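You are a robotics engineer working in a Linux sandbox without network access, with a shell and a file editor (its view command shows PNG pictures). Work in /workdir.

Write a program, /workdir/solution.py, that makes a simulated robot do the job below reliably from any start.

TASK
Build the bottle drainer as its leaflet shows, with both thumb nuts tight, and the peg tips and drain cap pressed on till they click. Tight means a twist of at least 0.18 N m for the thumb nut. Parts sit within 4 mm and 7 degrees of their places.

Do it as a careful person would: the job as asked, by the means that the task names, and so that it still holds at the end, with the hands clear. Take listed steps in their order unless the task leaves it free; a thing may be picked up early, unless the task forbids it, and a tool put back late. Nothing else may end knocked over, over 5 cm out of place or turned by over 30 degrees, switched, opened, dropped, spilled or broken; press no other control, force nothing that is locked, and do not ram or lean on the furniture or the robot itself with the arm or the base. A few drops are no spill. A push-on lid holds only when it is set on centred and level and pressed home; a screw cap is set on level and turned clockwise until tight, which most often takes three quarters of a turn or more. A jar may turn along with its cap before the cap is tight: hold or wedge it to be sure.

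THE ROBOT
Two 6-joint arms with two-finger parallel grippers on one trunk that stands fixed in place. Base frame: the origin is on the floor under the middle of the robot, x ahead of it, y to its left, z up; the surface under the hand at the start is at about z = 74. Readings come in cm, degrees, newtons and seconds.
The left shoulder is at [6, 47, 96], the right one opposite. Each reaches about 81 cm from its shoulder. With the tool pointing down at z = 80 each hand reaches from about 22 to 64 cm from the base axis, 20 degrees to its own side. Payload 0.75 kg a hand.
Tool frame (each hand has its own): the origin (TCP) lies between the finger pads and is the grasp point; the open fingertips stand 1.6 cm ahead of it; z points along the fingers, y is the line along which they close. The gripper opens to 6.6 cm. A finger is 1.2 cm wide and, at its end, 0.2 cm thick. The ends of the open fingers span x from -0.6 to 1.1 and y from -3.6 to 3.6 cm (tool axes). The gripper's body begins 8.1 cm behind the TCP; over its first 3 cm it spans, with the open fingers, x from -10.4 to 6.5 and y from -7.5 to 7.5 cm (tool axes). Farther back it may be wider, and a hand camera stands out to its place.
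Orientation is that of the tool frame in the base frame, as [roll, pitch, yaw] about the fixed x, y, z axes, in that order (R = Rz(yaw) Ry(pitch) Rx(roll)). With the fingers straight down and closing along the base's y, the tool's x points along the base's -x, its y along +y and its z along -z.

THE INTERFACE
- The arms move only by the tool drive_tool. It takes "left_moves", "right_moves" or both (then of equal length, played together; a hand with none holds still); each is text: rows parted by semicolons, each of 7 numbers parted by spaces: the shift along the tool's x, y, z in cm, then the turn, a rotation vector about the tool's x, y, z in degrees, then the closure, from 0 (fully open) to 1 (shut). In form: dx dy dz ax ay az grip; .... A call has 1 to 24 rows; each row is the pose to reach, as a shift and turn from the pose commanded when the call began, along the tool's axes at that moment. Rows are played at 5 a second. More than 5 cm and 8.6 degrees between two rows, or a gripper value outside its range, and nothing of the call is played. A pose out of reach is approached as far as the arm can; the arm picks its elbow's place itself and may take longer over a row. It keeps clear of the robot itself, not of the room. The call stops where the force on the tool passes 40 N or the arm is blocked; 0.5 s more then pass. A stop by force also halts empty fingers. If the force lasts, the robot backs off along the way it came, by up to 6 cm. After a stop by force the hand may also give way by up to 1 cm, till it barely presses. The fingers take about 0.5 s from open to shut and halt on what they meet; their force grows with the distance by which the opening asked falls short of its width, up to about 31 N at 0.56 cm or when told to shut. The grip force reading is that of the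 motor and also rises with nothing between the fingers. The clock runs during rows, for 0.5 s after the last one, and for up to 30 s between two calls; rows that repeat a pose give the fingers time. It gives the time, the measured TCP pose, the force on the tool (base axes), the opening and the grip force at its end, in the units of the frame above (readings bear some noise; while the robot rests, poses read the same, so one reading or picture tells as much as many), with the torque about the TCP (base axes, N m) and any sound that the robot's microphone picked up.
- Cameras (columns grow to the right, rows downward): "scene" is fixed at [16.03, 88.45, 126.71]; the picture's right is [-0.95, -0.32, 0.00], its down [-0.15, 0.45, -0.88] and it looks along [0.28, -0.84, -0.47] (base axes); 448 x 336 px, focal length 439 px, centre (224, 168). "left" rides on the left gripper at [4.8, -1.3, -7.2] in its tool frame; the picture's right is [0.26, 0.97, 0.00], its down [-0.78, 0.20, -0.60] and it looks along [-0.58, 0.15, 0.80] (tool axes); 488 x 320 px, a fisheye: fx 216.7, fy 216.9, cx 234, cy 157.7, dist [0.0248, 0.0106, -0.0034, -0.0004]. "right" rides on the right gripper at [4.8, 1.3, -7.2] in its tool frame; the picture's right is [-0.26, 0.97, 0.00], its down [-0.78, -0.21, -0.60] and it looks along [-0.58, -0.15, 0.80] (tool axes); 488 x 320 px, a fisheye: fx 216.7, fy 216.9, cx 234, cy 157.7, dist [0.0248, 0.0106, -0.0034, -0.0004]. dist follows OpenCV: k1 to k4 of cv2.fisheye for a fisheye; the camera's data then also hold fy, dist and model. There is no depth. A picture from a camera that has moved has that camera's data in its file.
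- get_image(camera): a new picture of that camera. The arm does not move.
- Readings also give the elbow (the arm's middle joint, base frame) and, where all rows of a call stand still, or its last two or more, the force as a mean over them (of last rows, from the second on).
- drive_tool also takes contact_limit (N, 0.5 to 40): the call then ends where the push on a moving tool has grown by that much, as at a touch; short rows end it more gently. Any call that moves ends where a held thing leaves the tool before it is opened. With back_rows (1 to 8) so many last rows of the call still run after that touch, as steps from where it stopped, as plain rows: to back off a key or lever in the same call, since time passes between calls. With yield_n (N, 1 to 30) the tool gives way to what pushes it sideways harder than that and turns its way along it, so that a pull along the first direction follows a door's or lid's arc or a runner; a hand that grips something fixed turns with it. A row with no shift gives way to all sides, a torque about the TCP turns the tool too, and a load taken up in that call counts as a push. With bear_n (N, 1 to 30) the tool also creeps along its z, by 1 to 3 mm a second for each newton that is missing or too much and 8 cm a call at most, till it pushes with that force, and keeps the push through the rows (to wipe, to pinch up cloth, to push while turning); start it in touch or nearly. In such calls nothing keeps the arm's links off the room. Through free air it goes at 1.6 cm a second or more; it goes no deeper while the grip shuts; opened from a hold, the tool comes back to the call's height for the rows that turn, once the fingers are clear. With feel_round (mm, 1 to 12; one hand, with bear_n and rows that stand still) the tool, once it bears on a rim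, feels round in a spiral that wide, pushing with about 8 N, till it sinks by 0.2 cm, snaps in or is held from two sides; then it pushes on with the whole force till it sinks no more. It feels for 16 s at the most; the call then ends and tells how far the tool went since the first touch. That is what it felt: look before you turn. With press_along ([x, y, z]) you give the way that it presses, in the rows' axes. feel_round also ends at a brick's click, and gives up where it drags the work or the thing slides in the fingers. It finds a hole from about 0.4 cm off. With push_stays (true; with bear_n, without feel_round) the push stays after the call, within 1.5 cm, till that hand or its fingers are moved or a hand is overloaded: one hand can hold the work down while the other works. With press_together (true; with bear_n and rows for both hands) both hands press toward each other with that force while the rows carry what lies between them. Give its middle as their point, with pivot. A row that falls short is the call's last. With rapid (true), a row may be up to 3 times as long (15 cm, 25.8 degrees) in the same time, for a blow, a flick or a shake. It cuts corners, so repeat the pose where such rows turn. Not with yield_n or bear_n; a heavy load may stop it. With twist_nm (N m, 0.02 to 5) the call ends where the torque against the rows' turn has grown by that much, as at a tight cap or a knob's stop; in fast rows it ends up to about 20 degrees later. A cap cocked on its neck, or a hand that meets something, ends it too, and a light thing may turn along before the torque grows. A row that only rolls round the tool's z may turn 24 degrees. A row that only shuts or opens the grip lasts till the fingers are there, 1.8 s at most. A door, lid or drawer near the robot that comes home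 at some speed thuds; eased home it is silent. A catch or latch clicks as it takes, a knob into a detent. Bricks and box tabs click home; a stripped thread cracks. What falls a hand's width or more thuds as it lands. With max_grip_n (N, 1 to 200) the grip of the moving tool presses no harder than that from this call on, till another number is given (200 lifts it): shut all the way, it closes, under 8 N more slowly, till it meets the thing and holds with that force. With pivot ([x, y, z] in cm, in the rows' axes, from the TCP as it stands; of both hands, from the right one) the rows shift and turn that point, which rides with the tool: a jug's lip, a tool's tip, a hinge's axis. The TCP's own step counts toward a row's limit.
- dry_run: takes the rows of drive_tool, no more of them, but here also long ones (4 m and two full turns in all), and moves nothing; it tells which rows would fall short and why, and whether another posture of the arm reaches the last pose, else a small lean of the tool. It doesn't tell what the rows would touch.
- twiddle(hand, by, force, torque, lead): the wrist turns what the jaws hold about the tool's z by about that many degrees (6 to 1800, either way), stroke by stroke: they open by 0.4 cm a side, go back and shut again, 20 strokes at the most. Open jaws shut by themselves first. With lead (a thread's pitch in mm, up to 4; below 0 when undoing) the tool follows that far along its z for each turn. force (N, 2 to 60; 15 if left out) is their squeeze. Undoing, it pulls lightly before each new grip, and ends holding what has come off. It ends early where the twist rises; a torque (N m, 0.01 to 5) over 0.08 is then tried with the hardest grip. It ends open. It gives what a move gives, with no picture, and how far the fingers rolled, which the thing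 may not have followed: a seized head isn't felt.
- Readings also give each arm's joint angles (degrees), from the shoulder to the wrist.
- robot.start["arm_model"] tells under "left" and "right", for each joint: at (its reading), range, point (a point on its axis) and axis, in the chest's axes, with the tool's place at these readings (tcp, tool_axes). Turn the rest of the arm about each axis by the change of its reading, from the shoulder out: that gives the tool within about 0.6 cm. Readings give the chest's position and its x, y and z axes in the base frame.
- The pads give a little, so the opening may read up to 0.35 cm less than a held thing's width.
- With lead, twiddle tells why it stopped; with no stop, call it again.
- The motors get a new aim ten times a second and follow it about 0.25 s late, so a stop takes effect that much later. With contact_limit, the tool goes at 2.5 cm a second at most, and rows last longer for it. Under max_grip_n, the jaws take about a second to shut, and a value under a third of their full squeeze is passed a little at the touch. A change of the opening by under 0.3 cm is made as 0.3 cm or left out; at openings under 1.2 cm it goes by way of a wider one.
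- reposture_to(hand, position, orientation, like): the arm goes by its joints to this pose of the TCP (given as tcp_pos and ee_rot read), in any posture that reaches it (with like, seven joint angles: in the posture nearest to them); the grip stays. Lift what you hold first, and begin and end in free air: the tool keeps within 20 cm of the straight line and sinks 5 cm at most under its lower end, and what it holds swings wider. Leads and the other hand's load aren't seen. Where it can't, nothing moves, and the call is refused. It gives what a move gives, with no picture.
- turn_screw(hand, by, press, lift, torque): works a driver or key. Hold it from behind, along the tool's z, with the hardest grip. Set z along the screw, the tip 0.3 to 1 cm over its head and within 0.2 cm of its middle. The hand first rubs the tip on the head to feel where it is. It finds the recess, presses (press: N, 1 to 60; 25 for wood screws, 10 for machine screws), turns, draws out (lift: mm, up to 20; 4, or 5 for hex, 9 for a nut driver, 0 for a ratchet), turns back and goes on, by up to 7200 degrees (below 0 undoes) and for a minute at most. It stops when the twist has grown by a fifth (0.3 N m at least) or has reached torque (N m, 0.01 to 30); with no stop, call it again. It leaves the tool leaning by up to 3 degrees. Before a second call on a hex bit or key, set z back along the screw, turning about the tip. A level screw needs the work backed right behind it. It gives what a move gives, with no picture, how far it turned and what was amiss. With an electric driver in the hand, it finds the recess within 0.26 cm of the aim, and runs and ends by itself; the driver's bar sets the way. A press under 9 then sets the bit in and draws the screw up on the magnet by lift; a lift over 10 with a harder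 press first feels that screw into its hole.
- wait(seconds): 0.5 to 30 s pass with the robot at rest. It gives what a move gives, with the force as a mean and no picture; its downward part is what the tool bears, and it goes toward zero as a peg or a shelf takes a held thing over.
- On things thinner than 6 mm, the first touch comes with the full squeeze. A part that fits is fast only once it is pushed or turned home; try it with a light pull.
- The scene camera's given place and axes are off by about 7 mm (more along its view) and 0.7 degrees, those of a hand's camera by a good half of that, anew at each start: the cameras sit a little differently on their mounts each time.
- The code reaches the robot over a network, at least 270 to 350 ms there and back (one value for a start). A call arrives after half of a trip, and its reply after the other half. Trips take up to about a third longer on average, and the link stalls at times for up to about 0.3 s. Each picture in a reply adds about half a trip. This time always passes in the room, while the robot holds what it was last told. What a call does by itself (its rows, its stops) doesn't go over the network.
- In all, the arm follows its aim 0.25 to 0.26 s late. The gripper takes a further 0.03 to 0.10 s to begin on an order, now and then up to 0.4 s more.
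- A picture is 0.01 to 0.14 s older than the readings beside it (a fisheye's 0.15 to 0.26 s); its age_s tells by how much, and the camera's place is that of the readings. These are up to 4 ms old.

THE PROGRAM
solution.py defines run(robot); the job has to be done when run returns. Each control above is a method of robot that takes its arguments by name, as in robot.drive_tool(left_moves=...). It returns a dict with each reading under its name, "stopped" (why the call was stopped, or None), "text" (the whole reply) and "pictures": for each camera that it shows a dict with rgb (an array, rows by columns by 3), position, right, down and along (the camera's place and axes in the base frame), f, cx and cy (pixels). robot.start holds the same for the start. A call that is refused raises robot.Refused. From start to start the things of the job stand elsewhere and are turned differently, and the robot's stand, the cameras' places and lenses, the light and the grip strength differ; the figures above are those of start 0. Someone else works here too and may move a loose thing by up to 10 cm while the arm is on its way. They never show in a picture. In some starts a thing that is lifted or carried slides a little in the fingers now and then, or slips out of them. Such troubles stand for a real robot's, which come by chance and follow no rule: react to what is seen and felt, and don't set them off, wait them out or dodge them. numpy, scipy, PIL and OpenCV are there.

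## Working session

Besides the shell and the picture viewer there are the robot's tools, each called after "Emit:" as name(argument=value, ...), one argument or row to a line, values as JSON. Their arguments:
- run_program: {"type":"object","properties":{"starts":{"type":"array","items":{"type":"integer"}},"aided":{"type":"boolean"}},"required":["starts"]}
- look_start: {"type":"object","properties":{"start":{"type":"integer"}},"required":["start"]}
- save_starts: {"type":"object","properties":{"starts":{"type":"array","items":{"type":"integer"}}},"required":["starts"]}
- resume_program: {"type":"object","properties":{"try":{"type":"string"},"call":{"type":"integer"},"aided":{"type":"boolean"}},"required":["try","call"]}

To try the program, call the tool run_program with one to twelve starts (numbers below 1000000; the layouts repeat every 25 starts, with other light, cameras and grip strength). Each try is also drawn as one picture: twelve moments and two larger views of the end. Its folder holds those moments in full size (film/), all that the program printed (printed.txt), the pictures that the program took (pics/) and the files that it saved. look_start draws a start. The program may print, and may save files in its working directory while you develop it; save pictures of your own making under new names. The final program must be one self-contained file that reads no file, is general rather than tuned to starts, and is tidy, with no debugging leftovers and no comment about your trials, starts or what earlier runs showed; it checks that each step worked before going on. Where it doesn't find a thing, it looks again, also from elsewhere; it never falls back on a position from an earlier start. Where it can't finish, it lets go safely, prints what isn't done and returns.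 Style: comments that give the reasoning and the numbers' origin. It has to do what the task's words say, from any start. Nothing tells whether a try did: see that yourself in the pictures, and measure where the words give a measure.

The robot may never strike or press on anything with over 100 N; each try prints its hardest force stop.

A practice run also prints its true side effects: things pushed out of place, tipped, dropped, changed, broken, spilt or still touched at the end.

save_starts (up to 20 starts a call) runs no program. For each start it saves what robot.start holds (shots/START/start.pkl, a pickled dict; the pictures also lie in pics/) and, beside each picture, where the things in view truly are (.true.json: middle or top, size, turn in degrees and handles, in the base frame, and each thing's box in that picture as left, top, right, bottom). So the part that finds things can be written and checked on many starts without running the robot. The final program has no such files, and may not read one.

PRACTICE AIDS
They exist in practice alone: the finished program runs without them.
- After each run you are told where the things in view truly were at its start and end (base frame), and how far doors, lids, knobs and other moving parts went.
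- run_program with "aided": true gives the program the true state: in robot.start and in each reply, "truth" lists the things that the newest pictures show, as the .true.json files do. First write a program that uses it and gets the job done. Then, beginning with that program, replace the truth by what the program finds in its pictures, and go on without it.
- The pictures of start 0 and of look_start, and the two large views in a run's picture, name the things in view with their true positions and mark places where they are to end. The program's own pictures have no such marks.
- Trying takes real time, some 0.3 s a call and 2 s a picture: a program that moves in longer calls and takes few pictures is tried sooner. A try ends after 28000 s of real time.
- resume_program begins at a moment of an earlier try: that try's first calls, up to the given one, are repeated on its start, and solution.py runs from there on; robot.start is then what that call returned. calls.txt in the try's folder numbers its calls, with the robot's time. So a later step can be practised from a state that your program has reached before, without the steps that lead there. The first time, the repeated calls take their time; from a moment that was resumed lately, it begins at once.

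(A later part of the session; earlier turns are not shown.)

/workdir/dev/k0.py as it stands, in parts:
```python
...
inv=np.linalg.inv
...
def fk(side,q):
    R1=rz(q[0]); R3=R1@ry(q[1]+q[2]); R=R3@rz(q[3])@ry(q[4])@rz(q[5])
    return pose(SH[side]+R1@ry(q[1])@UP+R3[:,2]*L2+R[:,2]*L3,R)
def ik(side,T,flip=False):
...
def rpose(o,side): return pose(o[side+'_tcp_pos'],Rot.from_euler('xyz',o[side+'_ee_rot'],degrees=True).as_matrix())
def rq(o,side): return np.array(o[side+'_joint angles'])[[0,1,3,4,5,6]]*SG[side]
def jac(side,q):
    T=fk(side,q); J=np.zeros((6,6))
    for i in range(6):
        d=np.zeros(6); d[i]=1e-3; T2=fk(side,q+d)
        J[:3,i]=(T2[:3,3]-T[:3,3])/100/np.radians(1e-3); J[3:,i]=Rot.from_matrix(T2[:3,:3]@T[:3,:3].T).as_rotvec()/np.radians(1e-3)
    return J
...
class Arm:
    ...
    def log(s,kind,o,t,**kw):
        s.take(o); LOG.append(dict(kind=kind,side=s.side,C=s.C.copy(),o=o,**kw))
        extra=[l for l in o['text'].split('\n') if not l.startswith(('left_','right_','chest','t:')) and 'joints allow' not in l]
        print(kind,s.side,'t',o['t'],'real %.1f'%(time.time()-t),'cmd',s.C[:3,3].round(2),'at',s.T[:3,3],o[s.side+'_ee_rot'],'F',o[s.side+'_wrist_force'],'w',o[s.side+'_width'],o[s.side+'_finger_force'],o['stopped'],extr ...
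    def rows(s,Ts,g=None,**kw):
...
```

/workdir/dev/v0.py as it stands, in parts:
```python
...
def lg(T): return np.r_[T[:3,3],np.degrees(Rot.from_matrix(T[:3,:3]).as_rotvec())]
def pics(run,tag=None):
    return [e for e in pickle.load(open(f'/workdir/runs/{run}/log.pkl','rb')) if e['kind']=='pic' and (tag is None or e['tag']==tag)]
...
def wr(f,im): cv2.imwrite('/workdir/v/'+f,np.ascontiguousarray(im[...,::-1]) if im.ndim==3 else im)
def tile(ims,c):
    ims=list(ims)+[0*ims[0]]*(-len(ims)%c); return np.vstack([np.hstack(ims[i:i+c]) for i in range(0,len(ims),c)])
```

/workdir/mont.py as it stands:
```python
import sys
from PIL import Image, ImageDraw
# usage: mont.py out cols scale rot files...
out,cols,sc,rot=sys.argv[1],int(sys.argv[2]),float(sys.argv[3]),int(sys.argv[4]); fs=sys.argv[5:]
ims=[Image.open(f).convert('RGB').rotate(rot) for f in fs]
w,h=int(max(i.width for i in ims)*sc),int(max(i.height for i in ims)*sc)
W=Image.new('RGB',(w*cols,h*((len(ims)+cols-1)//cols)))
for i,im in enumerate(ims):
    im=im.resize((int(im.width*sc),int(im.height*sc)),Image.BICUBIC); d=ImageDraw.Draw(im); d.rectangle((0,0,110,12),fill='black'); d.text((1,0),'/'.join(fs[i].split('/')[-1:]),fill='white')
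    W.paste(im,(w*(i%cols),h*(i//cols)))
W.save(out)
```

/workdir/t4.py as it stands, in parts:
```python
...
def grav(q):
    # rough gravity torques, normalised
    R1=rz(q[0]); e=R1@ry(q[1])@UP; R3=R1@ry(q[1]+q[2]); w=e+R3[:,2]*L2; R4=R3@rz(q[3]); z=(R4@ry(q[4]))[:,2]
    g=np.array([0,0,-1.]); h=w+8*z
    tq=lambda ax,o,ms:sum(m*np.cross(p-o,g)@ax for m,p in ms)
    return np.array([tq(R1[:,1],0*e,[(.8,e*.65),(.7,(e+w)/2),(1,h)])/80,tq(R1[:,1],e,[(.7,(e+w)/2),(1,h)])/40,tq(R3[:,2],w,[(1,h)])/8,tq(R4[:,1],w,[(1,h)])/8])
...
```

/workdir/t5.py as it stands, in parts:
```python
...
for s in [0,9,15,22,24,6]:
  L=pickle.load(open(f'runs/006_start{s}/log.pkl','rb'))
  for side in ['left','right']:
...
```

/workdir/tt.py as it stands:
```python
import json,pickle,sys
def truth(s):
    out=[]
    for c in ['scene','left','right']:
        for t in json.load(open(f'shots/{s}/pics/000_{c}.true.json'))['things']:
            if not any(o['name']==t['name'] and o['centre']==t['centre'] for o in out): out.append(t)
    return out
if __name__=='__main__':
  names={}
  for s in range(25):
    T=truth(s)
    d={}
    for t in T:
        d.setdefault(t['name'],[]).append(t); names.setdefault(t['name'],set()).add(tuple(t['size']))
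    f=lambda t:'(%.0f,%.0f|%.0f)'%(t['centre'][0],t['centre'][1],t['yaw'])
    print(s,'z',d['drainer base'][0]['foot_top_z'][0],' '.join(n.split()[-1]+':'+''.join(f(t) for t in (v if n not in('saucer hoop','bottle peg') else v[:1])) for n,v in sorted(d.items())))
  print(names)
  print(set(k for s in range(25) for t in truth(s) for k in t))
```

View /workdir/start0/pics/000_scene.png

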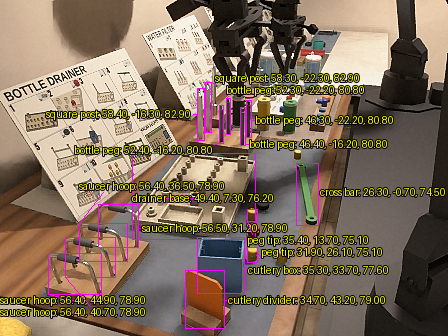

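```bash
cd /workdir; ls runs/004_start0/pics runs/006_start9 v; python mont.py v/m.png 3 1.3 0 shots/{1,2,3,4,5,6}/pics/000_scene.png; python tt.py
```

```text
runs/004_start0/pics:
000_left.json
000_left.png
000_right.json
000_right.png
000_scene.json
000_scene.png
002_left.json
002_left.png
004_left.json
004_left.png
007_left.json
007_left.png
009_left.json
009_left.png
011_left.json
011_left.png
014_left.json
014_left.png
016_left.json
016_left.png
018_left.json
018_left.png
021_left.json
021_left.png
023_left.json
023_left.png
025_left.json
025_left.png

runs/006_start9:
calls.txt
film
film.png
log.pkl
out.txt
pics
printed.txt
solution.py

v:
0_left.png
0_right.png
0_scene.png
D.pkl
D2.pkl
R.pkl
a.png
b.png
m1.png
m2.png
0 z 74.0 peg:(46,-16|-90) bar:(26,-1|105) box:(35,34|103) divider:(35,43|-104) base:(49,7|95) tip:(32,26|131)(35,14|157) hoop:(56,45|0) post:(58,-16|-90)(58,-22|-90)
1 z 74.0 peg:(51,-14|-85) bar:(34,14|-97) box:(32,36|-57) divider:(42,30|-114) base:(57,7|-88) tip:(34,-5|95)(49,29|-131) hoop:(61,41|-1) post:(63,-13|-85)(63,-19|-85)
2 z 74.0 peg:(48,-14|-88) bar:(37,13|-89) box:(47,33|175) divider:(49,42|-112) base:(59,8|-90) tip:(44,19|126)(44,5|-43) hoop:(64,42|24) post:(60,-14|-88)(60,-20|-88)
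3 z 74.0 peg:(48,-32|-78) bar:(37,2|-84) box:(47,17|36) divider:(44,27|-90) base:(63,-6|-85) tip:(38,19|-118)(37,-23|60) hoop:(62,28|19) post:(59,-29|-78)(61,-35|-78)
4 z 74.0 peg:(52,-17|-94) bar:(35,0|-93) box:(42,28|-88) divider:(49,36|-72) base:(59,6|-91) tip:(34,29|-90)(51,29|-34) hoop:(61,39|5) post:(64,-18|-94)(63,-24|-94)
5 z 74.0 peg:(54,-18|-114) bar:(32,4|-90) box:(33,37|53) divider:(44,31|-105) base:(58,5|-95) tip:(44,17|4)(40,21|162) hoop:(56,40|-4) post:(65,-23|-114)(63,-28|-114)
6 z 74.0 peg:(44,-10|-88) bar:(25,10|-86) box:(38,37|-71) divider:(39,48|-107) base:(49,14|-88) tip:(27,48|-139)(29,39|0) hoop:(58,50|3) post:(56,-10|-88)(56,-16|-88)
7 z 74.0 peg:(55,-22|-86) bar:(34,9|-88) box:(33,32|-108) divider:(44,31|-88) base:(50,3|-97) tip:(28,15|99)(29,22|-68) hoop:(55,40|1) post:(67,-21|-86)(67,-27|-86)
8 z 74.0 peg:(53,-19|-107) bar:(30,9|-91) box:(40,27|-86) divider:(38,39|-97) base:(58,4|98) tip:(40,20|140)(40,-5|-163) hoop:(57,40|-1) post:(64,-22|-107)(63,-28|-107)
9 z 74.0 peg:(44,-23|-110) bar:(28,-6|99) box:(39,23|-39) divider:(44,33|-72) base:(48,-1|-89) tip:(32,12|-8)(30,21|-169) hoop:(58,35|-2) post:(55,-28|-110)(53,-33|-110)
10 z 74.0 peg:(54,-22|-85) bar:(32,4|-90) box:(38,13|180) divider:(35,25|-86) base:(56,4|-86) tip:(38,38|39)(47,25|-141) hoop:(62,40|-5) post:(66,-21|-85)(67,-27|-85)
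11 z 74.0 peg:(46,-9|-106) bar:(25,7|92) box:(33,34|-151) divider:(38,44|-124) base:(52,13|-85) tip:(30,12|-135)(36,1|154) hoop:(55,48|-4) post:(58,-12|-106)(56,-18|-106)
12 z 74.0 peg:(55,-16|-64) bar:(37,16|-98) box:(41,38|-18) divider:(42,48|-79) base:(59,14|-92) tip:(49,39|-172)(45,22|-135) hoop:(62,48|13) post:(66,-10|-64)(68,-16|-64)
13 z 74.0 peg:(43,-18|-77) bar:(29,8|-91) box:(34,28|66) divider:(38,38|-68) base:(52,8|-90) tip:(26,27|110)(30,38|174) hoop:(52,45|2) post:(55,-15|-77)(56,-21|-77)
14 z 74.0 peg:(48,-18|-90) bar:(30,5|-88) box:(36,24|-170) divider:(42,34|-61) base:(55,2|-91) tip:(43,23|177)(69,16|102) hoop:(61,39|-9) post:(60,-18|-90)(60,-24|-90)
15 z 74.0 peg:(52,-21|-93) bar:(27,4|-96) box:(30,22|86) divider:(42,30|-106) base:(48,4|-90) tip:(37,38|-10)(41,-19|56) hoop:(58,40|2) post:(64,-22|-93)(64,-28|-93)
16 z 74.0 peg:(55,-7|-104) bar:(30,8|80) box:(36,31|178) divider:(32,41|-96) base:(54,15|-90) tip:(38,13|-112)(39,7|-71) hoop:(57,48|2) post:(66,-10|-104)(65,-16|-104)
17 z 74.0 peg:(54,-9|-98) bar:(32,14|-89) box:(46,38|-151) divider:(33,35|-125) base:(54,14|-93) tip:(71,42|163)(36,4|79) hoop:(58,47|-4) post:(66,-10|-98)(65,-16|-98)
18 z 74.0 peg:(50,-17|-90) bar:(34,6|86) box:(39,27|138) divider:(46,38|-76) base:(54,4|-90) tip:(30,22|-75)(69,14|178) hoop:(59,37|2) post:(62,-17|-90)(62,-23|-90)
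19 z 74.0 peg:(48,-12|-68) bar:(36,11|-96) box:(44,37|-88) divider:(36,45|-107) base:(55,15|-87) tip:(44,49|-72)(70,27|0) hoop:(58,49|5) post:(60,-8|-68)(62,-13|-68)
20 z 74.0 peg:(50,-12|-99) bar:(38,10|-90) box:(51,32|-84) divider:(52,44|-79) base:(62,10|-94) tip:(37,-6|-142)(50,38|171) hoop:(62,45|5) post:(62,-14|-99)(61,-19|-99)
21 z 74.0 peg:(56,-34|-84) bar:(35,-2|97) box:(43,15|-157) divider:(51,28|-88) base:(62,-7|-95) tip:(52,19|155)(38,26|106) hoop:(63,28|15) post:(68,-32|-84)(68,-38|-84)
22 z 74.0 peg:(47,-14|-80) bar:(29,7|-113) box:(32,28|-96) divider:(30,42|-91) base:(48,10|-90) tip:(40,38|119)(42,32|52) hoop:(53,43|-2) post:(59,-12|-80)(60,-18|-80)
23 z 74.0 peg:(48,-28|-92) bar:(34,-3|-98) box:(33,24|23) divider:(42,21|-80) base:(54,-6|-90) tip:(66,11|89)(41,14|162) hoop:(54,28|-3) post:(60,-29|-92)(60,-35|-92)
24 z 74.0 peg:(39,-10|-104) bar:(25,22|92) box:(39,35|-77) divider:(37,49|-85) base:(51,13|-88) tip:(39,42|-65)(28,41|-35) hoop:(58,48|-12) post:(51,-13|-104)(50,-18|-104)
{'drainer base': {(32.0, 20.0, 4.4)}, 'saucer hoop': {(8.3, 1.2, 9.1)}, 'bottle peg': {(1.2, 1.2, 12.9)}, 'square post': {(1.2, 1.2, 17.0)}, 'cross bar': {(26.2, 2.2, 1.0)}, 'cutlery box': {(5.2, 7.2, 7.2)}, 'cutlery divider': {(0.4, 6.4, 9.0)}, 'peg tip': {(1.9, 1.9, 2.2)}}
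{'yaw', 'tilt', 'size', 'foot_top_z', 'centre', 'name', 'box'}
```

```bash
cd /workdir; cat > t6.py <<'E'
import sys; sys.path.insert(0,'dev')
from v0 import *
P=[e for e in pics('006_start9') if e['tag']!='base']
print([(e['tag'],e['side']) for e in P])
wr('a.png',tile([e['pic']['rgb'] for e in P[:12]],3))
wr('b.png',tile([e['pic']['rgb'] for e in P[12:]],3))
E
python t6.py; cat t4.py; cat runs/006_start9/calls.txt | head -20
```

```text
[('saucer hoop', 'left'), ('saucer hoop', 'left'), ('saucer hoop', 'left'), ('cutlery box', 'left'), ('cutlery box', 'left'), ('cutlery box', 'left'), ('cutlery divider', 'left'), ('cutlery divider', 'left'), ('cutlery divider', 'left'), ('peg tip', 'left'), ('peg tip', 'left'), ('peg tip', 'left'), ('cross bar', 'left'), ('cross bar', 'left'), ('cross bar', 'left'), ('square post', 'right'), ('square post', 'right'), ('square post', 'right'), ('bottle peg', 'right'), ('bottle peg', 'right'), ('bottle peg', 'right'), ('cross bar', 'right'), ('cross bar', 'right'), ('cross bar', 'right')]
import sys; sys.path.insert(0,'dev')
from b0 import *
from scipy.optimize import least_squares
R,CAM=pickle.load(open('v/R.pkl','rb'))
def grav(q):
    # rough gravity torques, normalised
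    R1=rz(q[0]); e=R1@ry(q[1])@UP; R3=R1@ry(q[1]+q[2]); w=e+R3[:,2]*L2; R4=R3@rz(q[3]); z=(R4@ry(q[4]))[:,2]
    g=np.array([0,0,-1.]); h=w+8*z
    tq=lambda ax,o,ms:sum(m*np.cross(p-o,g)@ax for m,p in ms)
    return np.array([tq(R1[:,1],0*e,[(.8,e*.65),(.7,(e+w)/2),(1,h)])/80,tq(R1[:,1],e,[(.7,(e+w)/2),(1,h)])/40,tq(R3[:,2],w,[(1,h)])/8,tq(R4[:,1],w,[(1,h)])/8])
for mode in sys.argv[1:]:
 print(mode)
 for s in [0,9,15,22,24,6]:
  for side in ['left','right']:
    A=[r for r in R if r['s']==s and r['side']==side]
    X=CAM[side]@ex(np.mean([lg(inv(fk(side,r['q'])@CAM[side])@r['Cn']) for r in A],0))
    for r in A: r['qq']=ik(side,r['Cn']@inv(X)); r['g']=grav(r['qq'])
    def res(x,reg=True):
        out=[]
        for r in A:
            q=r['qq']+x[:6]
            if 'g' in mode: q=q+np.r_[0,r['g']*x[18:22],0]
            if 'k' in mode: q=q+(r['qq']-[0,30,70,0,70,0])/60*x[22:28]
            T=fk(side,q)
            if 'b' in mode: T=r['TB']@ex(x[12:18])@inv(r['TB'])@T
            out.append(lg(inv(T@ex(x[6:12]))@r['Ct']@inv(X)))
        return np.r_[(np.array(out)/[.05,.05,.05,.15,.15,.15]).ravel(),x/np.r_[[4]*6,[.4]*3,[.5]*3,[.3]*3,.3,.3,.4,[1]*4,[.5]*6]] if reg else np.array(out)
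    x=least_squares(res,np.zeros(28)).x
    print(s,side[0],'rms',res(x,False).std(0),'dq',x[:6],'X',x[6:12],*(['B',x[12:18]] if 'b' in mode else []),*([x[18:22]] if 'g' in mode else []),*([x[22:]] if 'k' in mode else []))
1 1.3 s reposture_to
2 3.1 s reposture_to
3 5.0 s wait
4 6.4 s drive_tool
5 7.9 s drive_tool
6 9.3 s drive_tool
7 10.8 s drive_tool
8 12.2 s drive_tool
9 13.7 s drive_tool
10 15.1 s drive_tool
11 16.6 s drive_tool
12 18.0 s drive_tool
13 19.6 s drive_tool
14 21.0 s drive_tool
15 22.5 s drive_tool
16 23.9 s drive_tool
17 25.4 s drive_tool
18 26.8 s drive_tool
19 28.2 s drive_tool
20 29.7 s drive_tool
```

View /workdir/v/a.png

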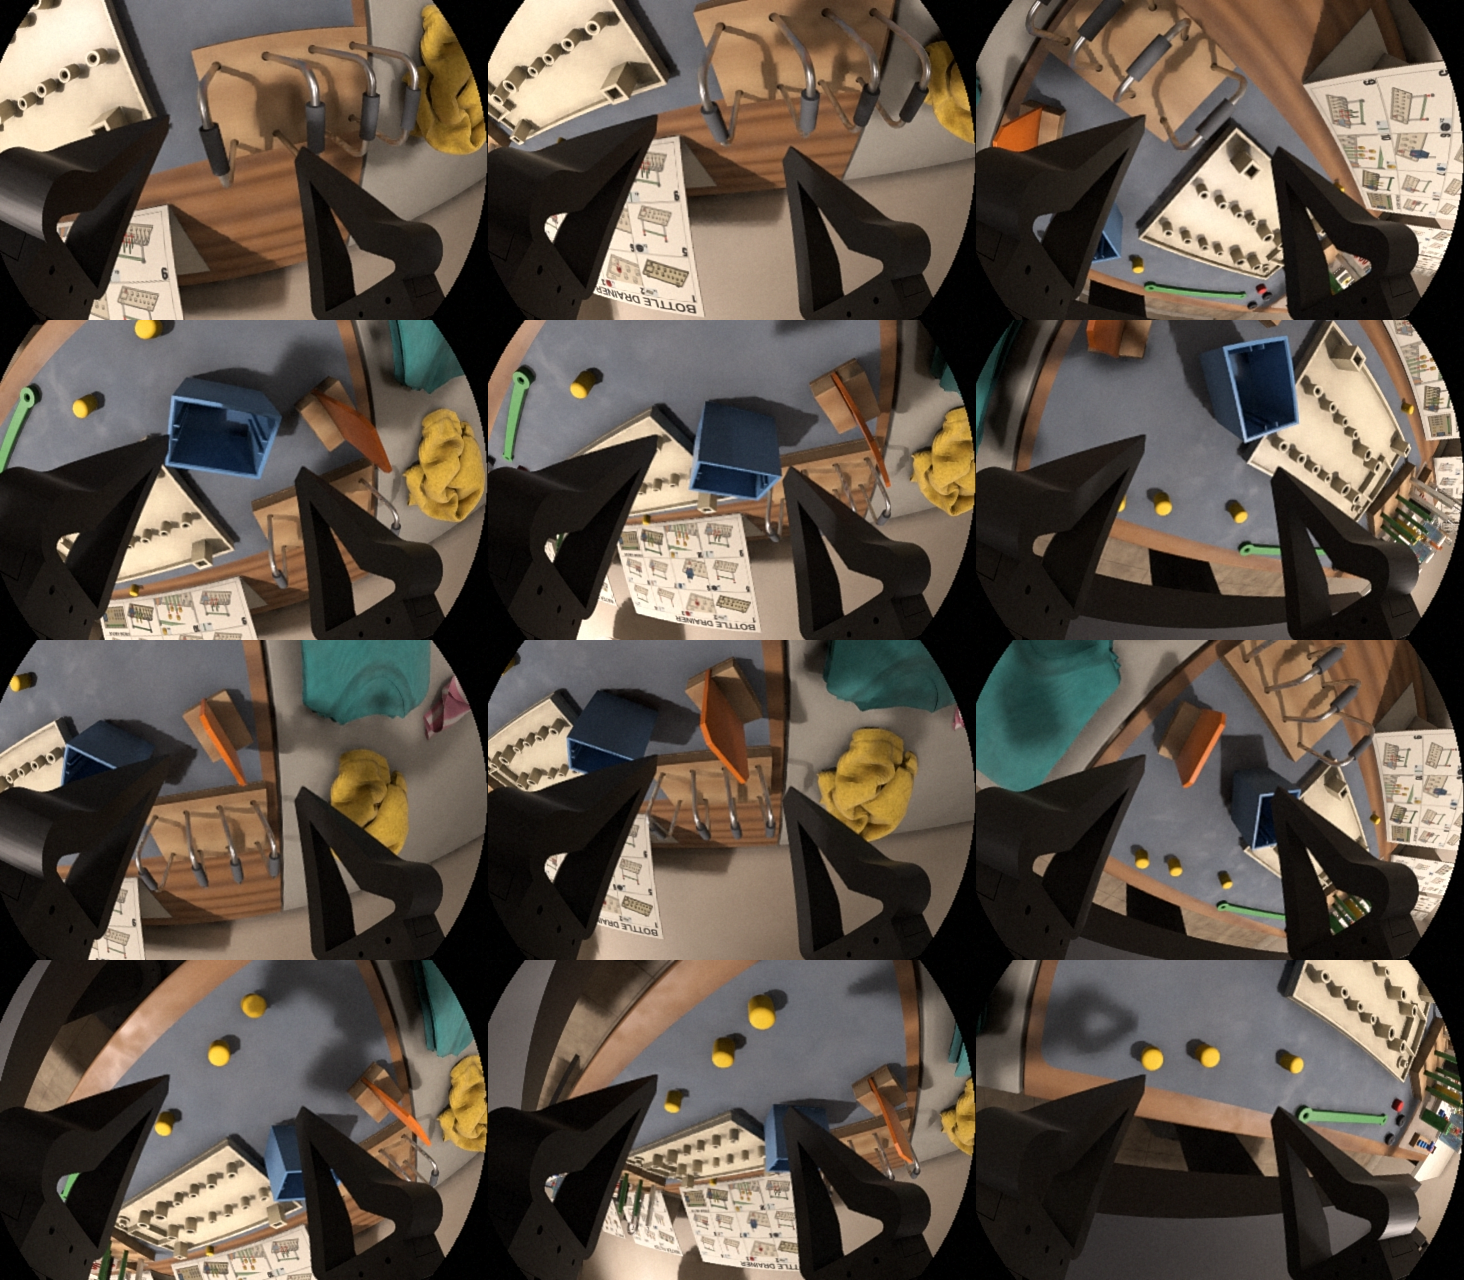

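View /workdir/v/b.png

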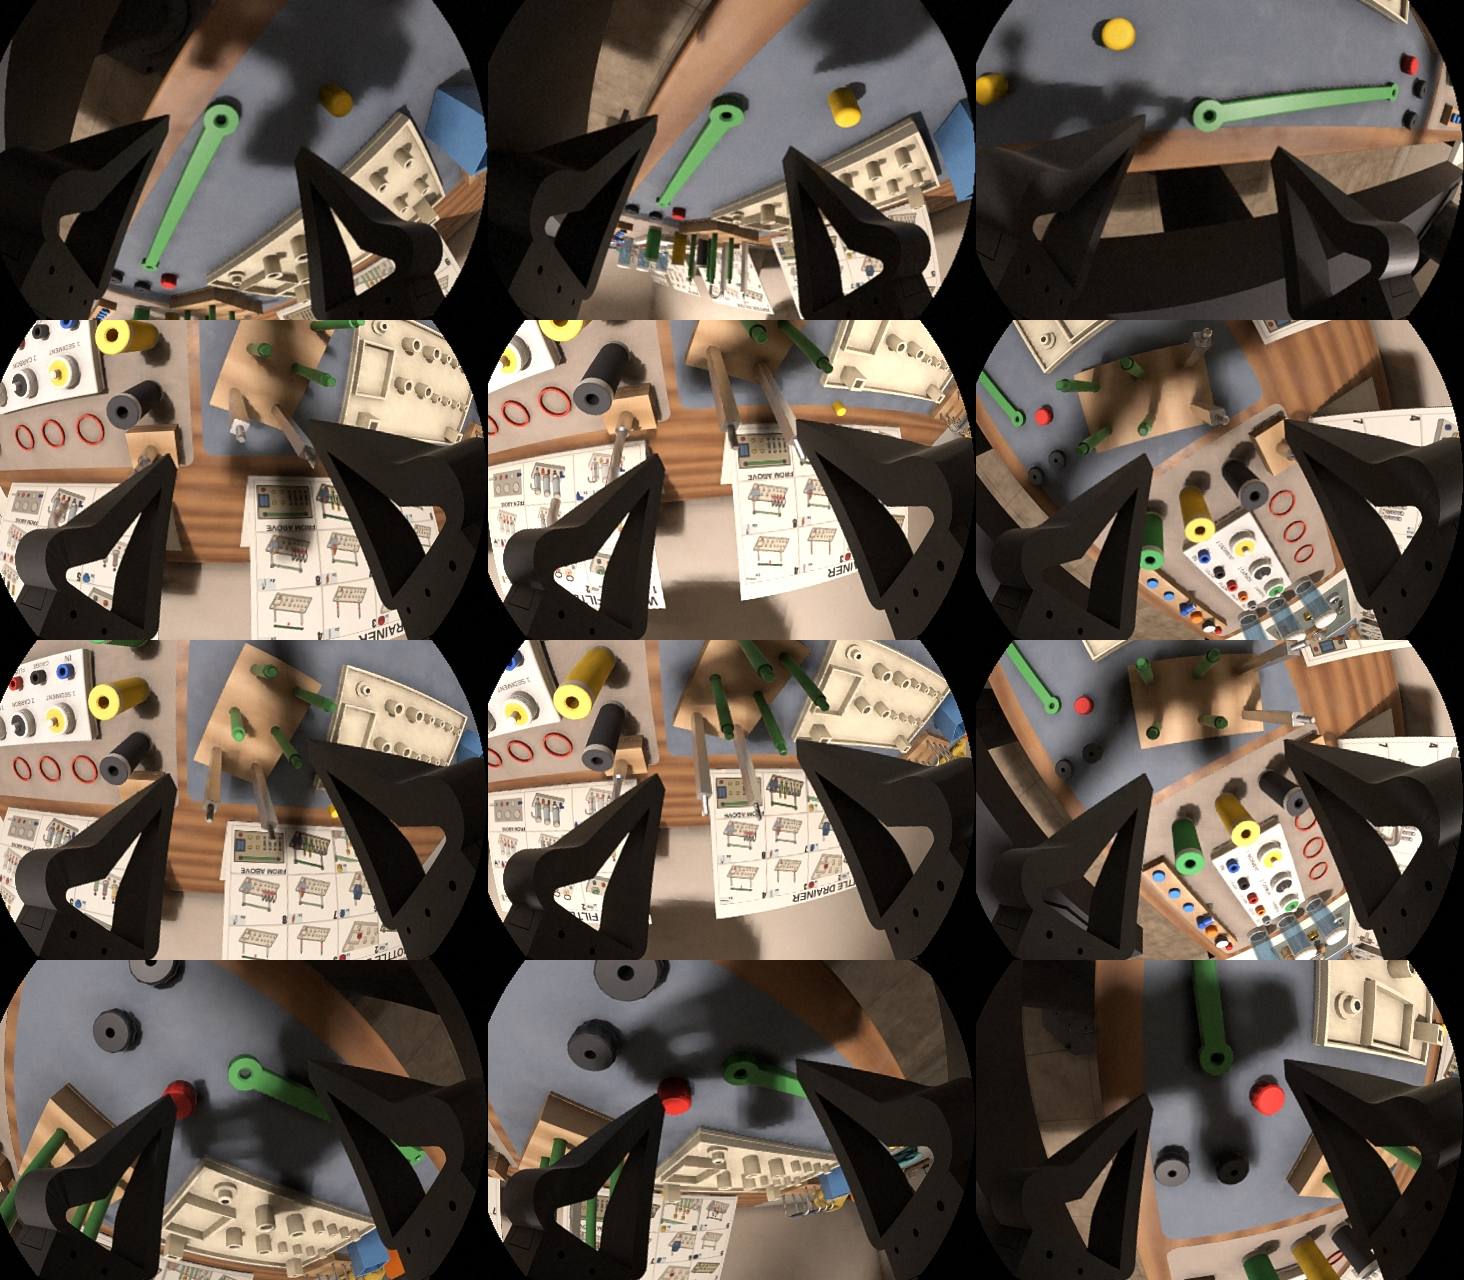

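```bash
cd /workdir; cat > t7.py <<'E'
import sys; sys.path.insert(0,'dev')
from v0 import *
src=open('t4.py').read(); exec(src[src.index('def grav'):src.index('for mode')])
for s in [0,9,15,22]:
  L=[e for e in pickle.load(open(f'runs/006_start{s}/log.pkl','rb')) if e['kind']!='pic']
  for side in ['left','right']:
    A=[e for e in L if e['side']==side and 'out of reach' not in e['o']['text']]
    d=np.array([np.r_[rpose(e['o'],side)[:3,3]-fk(side,rq(e['o'],side))[:3,3], lg(inv(fk(side,rq(e['o'],side)))@rpose(e['o'],side))] for e in A])
    dq=np.array([ik(side,rpose(e['o'],side))-rq(e['o'],side) for e in A])
    print(s,side,'bias',d.mean(0),'sd',d.std(0),'dq',dq.mean(0),dq.std(0))
    E=np.array([ik(side,e['C'])-rq(e['o'],side) for e in A]); 
    tau=np.array([jac(side,rq(e['o'],side)).T@np.r_[e['o'].get(side+'_mean force',e['o'][side+'_wrist_force']),e['o'][side+'_wrist_torque']] for e in A])
    G=np.array([np.r_[0,grav(rq(e['o'],side)),0] for e in A])
    ok=abs(E).max(1)<4
    out=[]
    for j in range(6):
        M=np.c_[E[ok,j],G[ok,j],np.ones(ok.sum())]; c=np.linalg.lstsq(M,tau[ok,j],rcond=None)[0]; out.append('%.3f %.2f %.2f (%.2f)'%(*c,(M@c-tau[ok,j]).std()))
    print('    K',' | '.join(out))
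L=[e for e in pickle.load(open(f'runs/006_start9/log.pkl','rb')) if e['kind']!='pic']
for e in L[2:24]: print(ik('left',e['C'])-ik('left',L[2]['C']), ik('left',e['C'])-ik('left',rpose(e['o'],'left')))
print(L[5]['o']['text'])
E
python t7.py
```

```text
0 left bias [ 0.   -0.   -0.   -0.    0.    0.   -0.   -0.04 -0.05] sd [0.02 0.02 0.03 0.03 0.02 0.03 0.05 0.06 0.05] dq [ 0.01 -0.01  0.01 -0.01 -0.03 -0.04] [0.04 0.05 0.07 0.06 0.07 0.07]
    K -0.277 0.00 -0.05 (0.28) | -0.877 0.32 -0.67 (1.73) | -4.366 0.18 -1.62 (1.92) | -0.122 0.02 -0.02 (0.15) | 1.438 -1.91 0.48 (1.73) | -0.030 0.00 0.00 (0.05)
0 right bias [ 0.    0.   -0.01 -0.   -0.    0.01  0.01 -0.04  0.04] sd [0.03 0.03 0.03 0.03 0.03 0.03 0.04 0.06 0.05] dq [ 0.    0.    0.02 -0.02 -0.03  0.06] [0.04 0.05 0.08 0.08 0.08 0.07]
    K -1.079 0.00 0.01 (0.31) | -0.518 0.37 -0.48 (2.05) | -2.181 2.24 -2.85 (3.21) | -0.077 -0.28 -0.01 (0.15) | 0.469 -1.28 0.43 (2.50) | -0.033 0.00 0.01 (0.04)
9 left bias [ 0.   -0.    0.   -0.01  0.   -0.    0.   -0.06 -0.05] sd [0.02 0.02 0.03 0.02 0.02 0.03 0.04 0.05 0.05] dq [ 0.   -0.01  0.01 -0.01 -0.03 -0.04] [0.03 0.06 0.09 0.06 0.08 0.07]
    K -1.163 0.00 -0.04 (0.25) | -0.518 0.94 -0.79 (2.17) | -4.643 2.36 -4.03 (2.50) | -0.067 -0.05 -0.01 (0.13) | 2.377 -0.15 0.32 (2.42) | -0.039 0.00 -0.01 (0.04)
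9 right bias [ 0.   -0.   -0.01 -0.   -0.    0.01  0.   -0.04  0.05] sd [0.02 0.02 0.03 0.02 0.02 0.03 0.04 0.05 0.06] dq [ 0.    0.    0.01 -0.01 -0.01  0.05] [0.03 0.04 0.07 0.1  0.08 0.11]
    K -0.814 0.00 -0.01 (0.24) | -0.455 -0.36 0.25 (1.94) | -3.725 -2.04 0.29 (2.57) | -0.021 -0.14 0.00 (0.15) | 1.665 -1.17 0.28 (2.15) | -0.007 0.00 0.00 (0.05)
15 left bias [ 0.   -0.01  0.   -0.01 -0.01  0.    0.   -0.05 -0.04] sd [0.02 0.03 0.03 0.02 0.03 0.03 0.04 0.05 0.06] dq [-0.   -0.01  0.02 -0.01 -0.04 -0.04] [0.04 0.05 0.07 0.07 0.07 0.08]
    K -0.994 0.00 -0.06 (0.31) | -0.606 1.11 -1.10 (2.01) | -3.347 1.85 -3.10 (2.41) | -0.078 -0.07 -0.03 (0.17) | 1.866 -0.45 0.24 (2.24) | -0.053 0.00 -0.01 (0.05)
15 right bias [ 0.01 -0.    0.   -0.01  0.   -0.   -0.01 -0.05  0.05] sd [0.02 0.03 0.03 0.03 0.03 0.03 0.04 0.05 0.05] dq [-0.   -0.01  0.01 -0.01 -0.02  0.06] [0.04 0.05 0.08 0.06 0.07 0.06]
    K -0.468 0.00 0.00 (0.27) | -0.218 0.09 0.21 (2.17) | -3.478 1.86 -3.61 (3.01) | -0.044 -0.25 -0.01 (0.15) | 1.357 -0.81 0.17 (2.56) | -0.042 0.00 -0.00 (0.04)
22 left bias [-0.   -0.   -0.01 -0.01  0.    0.01 -0.   -0.04 -0.04] sd [0.02 0.03 0.03 0.02 0.03 0.02 0.04 0.05 0.05] dq [ 0.   -0.01  0.02 -0.02 -0.03 -0.03] [0.05 0.04 0.05 0.07 0.06 0.07]
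    K -0.013 0.00 -0.04 (0.29) | -0.955 -0.33 -0.20 (1.59) | -3.652 1.37 -2.89 (1.90) | -0.084 0.15 0.00 (0.15) | 1.317 -0.86 0.13 (1.52) | -0.026 0.00 -0.00 (0.04)
22 right bias [-0.    0.01  0.   -0.    0.    0.    0.   -0.05  0.04] sd [0.03 0.02 0.03 0.03 0.03 0.03 0.04 0.06 0.04] dq [ 0.01 -0.   -0.   -0.02 -0.02  0.07] [0.03 0.06 0.1  0.07 0.08 0.06]
    K -0.644 0.00 0.00 (0.28) | -0.365 0.43 -0.23 (1.96) | -2.354 -3.61 3.05 (3.03) | -0.028 -0.07 -0.01 (0.15) | 1.093 -0.63 0.33 (2.47) | -0.037 0.00 -0.00 (0.04)
[0. 0. 0. 0. 0. 0.] [ 0.11 -2.1   0.03  0.26 -0.23  0.02]
[1. 1. 1. 2. 2. 2.] [ 0.03 -1.1   0.15  0.29  0.19 -0.21]
[2. 2. 2. 4. 4. 4.] [ 0.11 -0.08  0.08  0.24  0.29  0.2 ]
[1.5 1.5 1.5 3.  3.  3. ] [-0.18 -0.65 -0.43 -0.05 -0.49 -0.28]
[1. 1. 1. 2. 2. 2.] [-0.14 -1.11 -0.76 -0.04 -0.18 -0.28]
[0.5 0.5 0.5 1.  1.  1. ] [-0.19 -1.68 -0.54  0.02 -0.58 -0.26]
[0. 0. 0. 0. 0. 0.] [-0.01 -1.95 -0.91 -0.13 -0.15  0.04]
[-0.5 -0.5 -0.5 -1.  -1.  -1. ] [-0.15 -2.16 -0.76 -0.06 -0.44 -0.29]
[-1. -1. -1. -2. -2. -2.] [-0.1  -1.96 -0.81 -0.22 -0.3   0.08]
[-1.2 -1.2 -1.2 -2.4 -2.4 -2.4] [-0.2  -1.99 -0.71  0.1  -0.41 -0.21]
[-1.4 -1.4 -1.4 -2.8 -2.8 -2.8] [-0.11 -2.07 -0.71 -0.02 -0.35  0.12]
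[-1. -1. -1. -2. -2. -2.] [ 0.24 -1.66 -0.26  0.05 -0.02  0.29]
[-0.5 -0.5 -0.5 -1.  -1.  -1. ] [ 0.05 -1.13  0.07  0.36 -0.17  0.13]
[0. 0. 0. 0. 0. 0.] [ 0.03 -0.62  0.1   0.29  0.03  0.12]
[0.5 0.5 0.5 1.  1.  1. ] [ 0.04 -0.18 -0.01  0.39  0.19 -0.04]
[1. 1. 1. 2. 2. 2.] [ 0.14 -0.27  0.05  0.17  0.05  0.14]
[1.1 1.1 1.1 2.2 2.2 2.2] [ 0.24 -0.18 -0.02  0.06  0.22  0.34]
[1.2 1.2 1.2 2.4 2.4 2.4] [ 0.23 -0.35  0.    0.05 -0.02  0.48]
[1.2 1.2 1.2 2.4 2.4 2.4] [ 0.21 -0.34 -0.07  0.05  0.04  0.46]
[1.2 1.2 1.2 2.4 2.4 2.4] [ 0.2  -0.41 -0.03  0.05 -0.02  0.44]
[0. 0. 0. 0. 0. 0.] [-0.02 -1.33 -0.48  0.09  0.01 -0.24]
[0. 0. 0. 0. 0. 0.] [-0.03 -1.34 -0.43  0.09 -0.03 -0.25]
t: 9.3
left_tcp_pos: [41.41, 27.94, 97.29]
left_ee_rot: [176.7, 2.3, 147.5]
left_wrist_force: [-6.2, 3.7, -0.6]
left_mean force: [-4.98, 3.42, -0.66]
left_wrist_torque: [0.22, 0.24, -0.05]
left_width: 6.6
left_finger_force: 0.0
left_joint angles: [29.9, 8.5, 0.0, 96.1, -3.4, 73.1, -1.7]
left_elbow: [14.88, 41.9, 124.81]
right_tcp_pos: [35.21, -44.97, 104.18]
right_ee_rot: [-179.9, -1.3, -179.9]
right_wrist_force: [9.0, 0.7, 1.9]
right_mean force: [8.02, 1.18, 0.96]
right_wrist_torque: [0.03, -0.18, -0.04]
right_width: 6.6
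right_finger_force: 0.1
right_joint angles: [4.0, -11.5, 0.0, 106.2, 0.0, 86.7, 3.9]
right_elbow: [5.79, -47.01, 126.6]
left joints allow a turn about the tool's z of: [170.0, -170.0]
chest position: [0.0, 0.02, 96.0]
chest axes: [[1.0, 0.0, 0.0], [0.0, 1.0, 0.0], [0.0, 0.0, 1.0]]
```

```bash
cd /workdir; cat > t7.py <<'E'
import sys; sys.path.insert(0,'dev')
from v0 import *
from scipy.optimize import least_squares
src=open('t4.py').read(); exec(src[src.index('def grav'):src.index('for mode')])
for s in [0,9,15,22]:
  L=[e for e in pickle.load(open(f'runs/006_start{s}/log.pkl','rb')) if e['kind']!='pic']
  for side in ['left','right']:
    A=[e for e in L if e['side']==side and 'out of reach' not in e['o']['text']]
    E=np.array([ik(side,e['C'])-ik(side,rpose(e['o'],side)) for e in A]); ok=abs(E).max(1)<3.5; A=[a for a,o in zip(A,ok) if o]; E=E[ok]
    J=np.array([jac(side,rq(e['o'],side)) for e in A]); F=np.array([np.r_[e['o'].get(side+'_mean force',e['o'][side+'_wrist_force']),e['o'][side+'_wrist_torque']] for e in A])
    G=np.array([np.r_[0,grav(rq(e['o'],side)),0] for e in A])
    def res(x):
        tau=-(E*x[:6]+G*x[6:12]); W=np.diag([1,1,1,x[12],x[12],x[12]]); Jw=W@J
        P=np.einsum('ij,njk,nk->ni',W,np.linalg.solve(Jw@Jw.transpose(0,2,1)+x[13]**2*np.eye(6),Jw),tau)
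        return ((P-F)/[1,1,1,.05,.05,.05]).ravel()
    r=least_squares(res,np.r_[1.4,1.4,1.4,.2,.2,.2,0,1.5,.5,0,0,0,.1,.05],loss='soft_l1'); print(s,side,r.x.round(3).tolist(),res(r.x).reshape(-1,6).std(0),(F/[1,1,1,.05,.05,.05]).std(0))
E
python t7.py
```

```text
0 left [-0.147, 2.059, 5.969, 0.905, 2.004, 0.456, -3.405, 2.119, 2.255, -1.193, -0.515, -0.692, 0.011, -0.022] [5.3  4.17 3.56 3.68 4.09 0.77] [8.2  6.44 4.85 4.49 5.58 1.07]
0 right [1.141, 2.262, 4.249, 0.48, 2.028, 0.361, 0.0, 2.169, 1.473, -0.047, -0.14, 0.0, 0.0, 0.0] [7.45 7.87 4.26 3.41 3.62 0.77] [9.4  9.43 4.25 3.67 4.34 0.9 ]
9 left [0.805, 2.134, 7.632, 1.072, 3.216, 0.74, -0.0, 2.275, 3.037, -0.191, -0.891, -0.0, 0.0, -0.0] [5.94 5.51 3.72 2.96 3.19 0.59] [10.16  9.36  4.95  3.69  4.22  0.81]
9 right [1.046, 2.711, 9.157, 0.851, 3.783, 0.527, 13464.191, 2.82, 4.097, -0.467, 0.31, -486.005, 0.086, 0.179] [6.12 5.98 3.48 3.04 4.04 0.7 ] [8.87 8.23 4.42 3.82 5.15 1.17]
15 left [1.213, 1.789, 3.322, 0.601, 0.985, 0.413, -0.0, 1.49, 1.092, -0.018, -0.157, 0.0, 0.0, -0.0] [6.55 5.96 3.74 3.32 3.27 0.69] [9.23 8.59 4.78 3.57 3.79 0.9 ]
15 right [0.888, 2.258, 5.637, 0.88, 3.004, 0.652, 0.0, 2.222, 2.657, -0.348, -0.296, -0.0, 0.0, 0.0] [7.29 6.84 4.47 3.49 4.02 0.71] [10.26  9.48  4.37  3.74  4.6   1.01]
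22 left [-0.169, 2.2, 6.389, 0.967, 3.107, 0.57, 0.864, 2.188, 3.039, -0.586, 0.73, 5.914, 0.062, -0.15] [5.2  3.73 2.91 2.62 3.65 0.59] [7.26 5.25 4.78 3.24 4.7  0.94]
22 right [0.141, 2.419, 3.418, 0.909, 1.332, 0.512, 0.688, 2.583, 0.832, -0.595, -0.589, 0.002, -0.0, 0.0] [7.16 7.93 4.45 3.18 3.88 0.68] [9.11 9.85 3.77 3.11 3.7  0.81]
```

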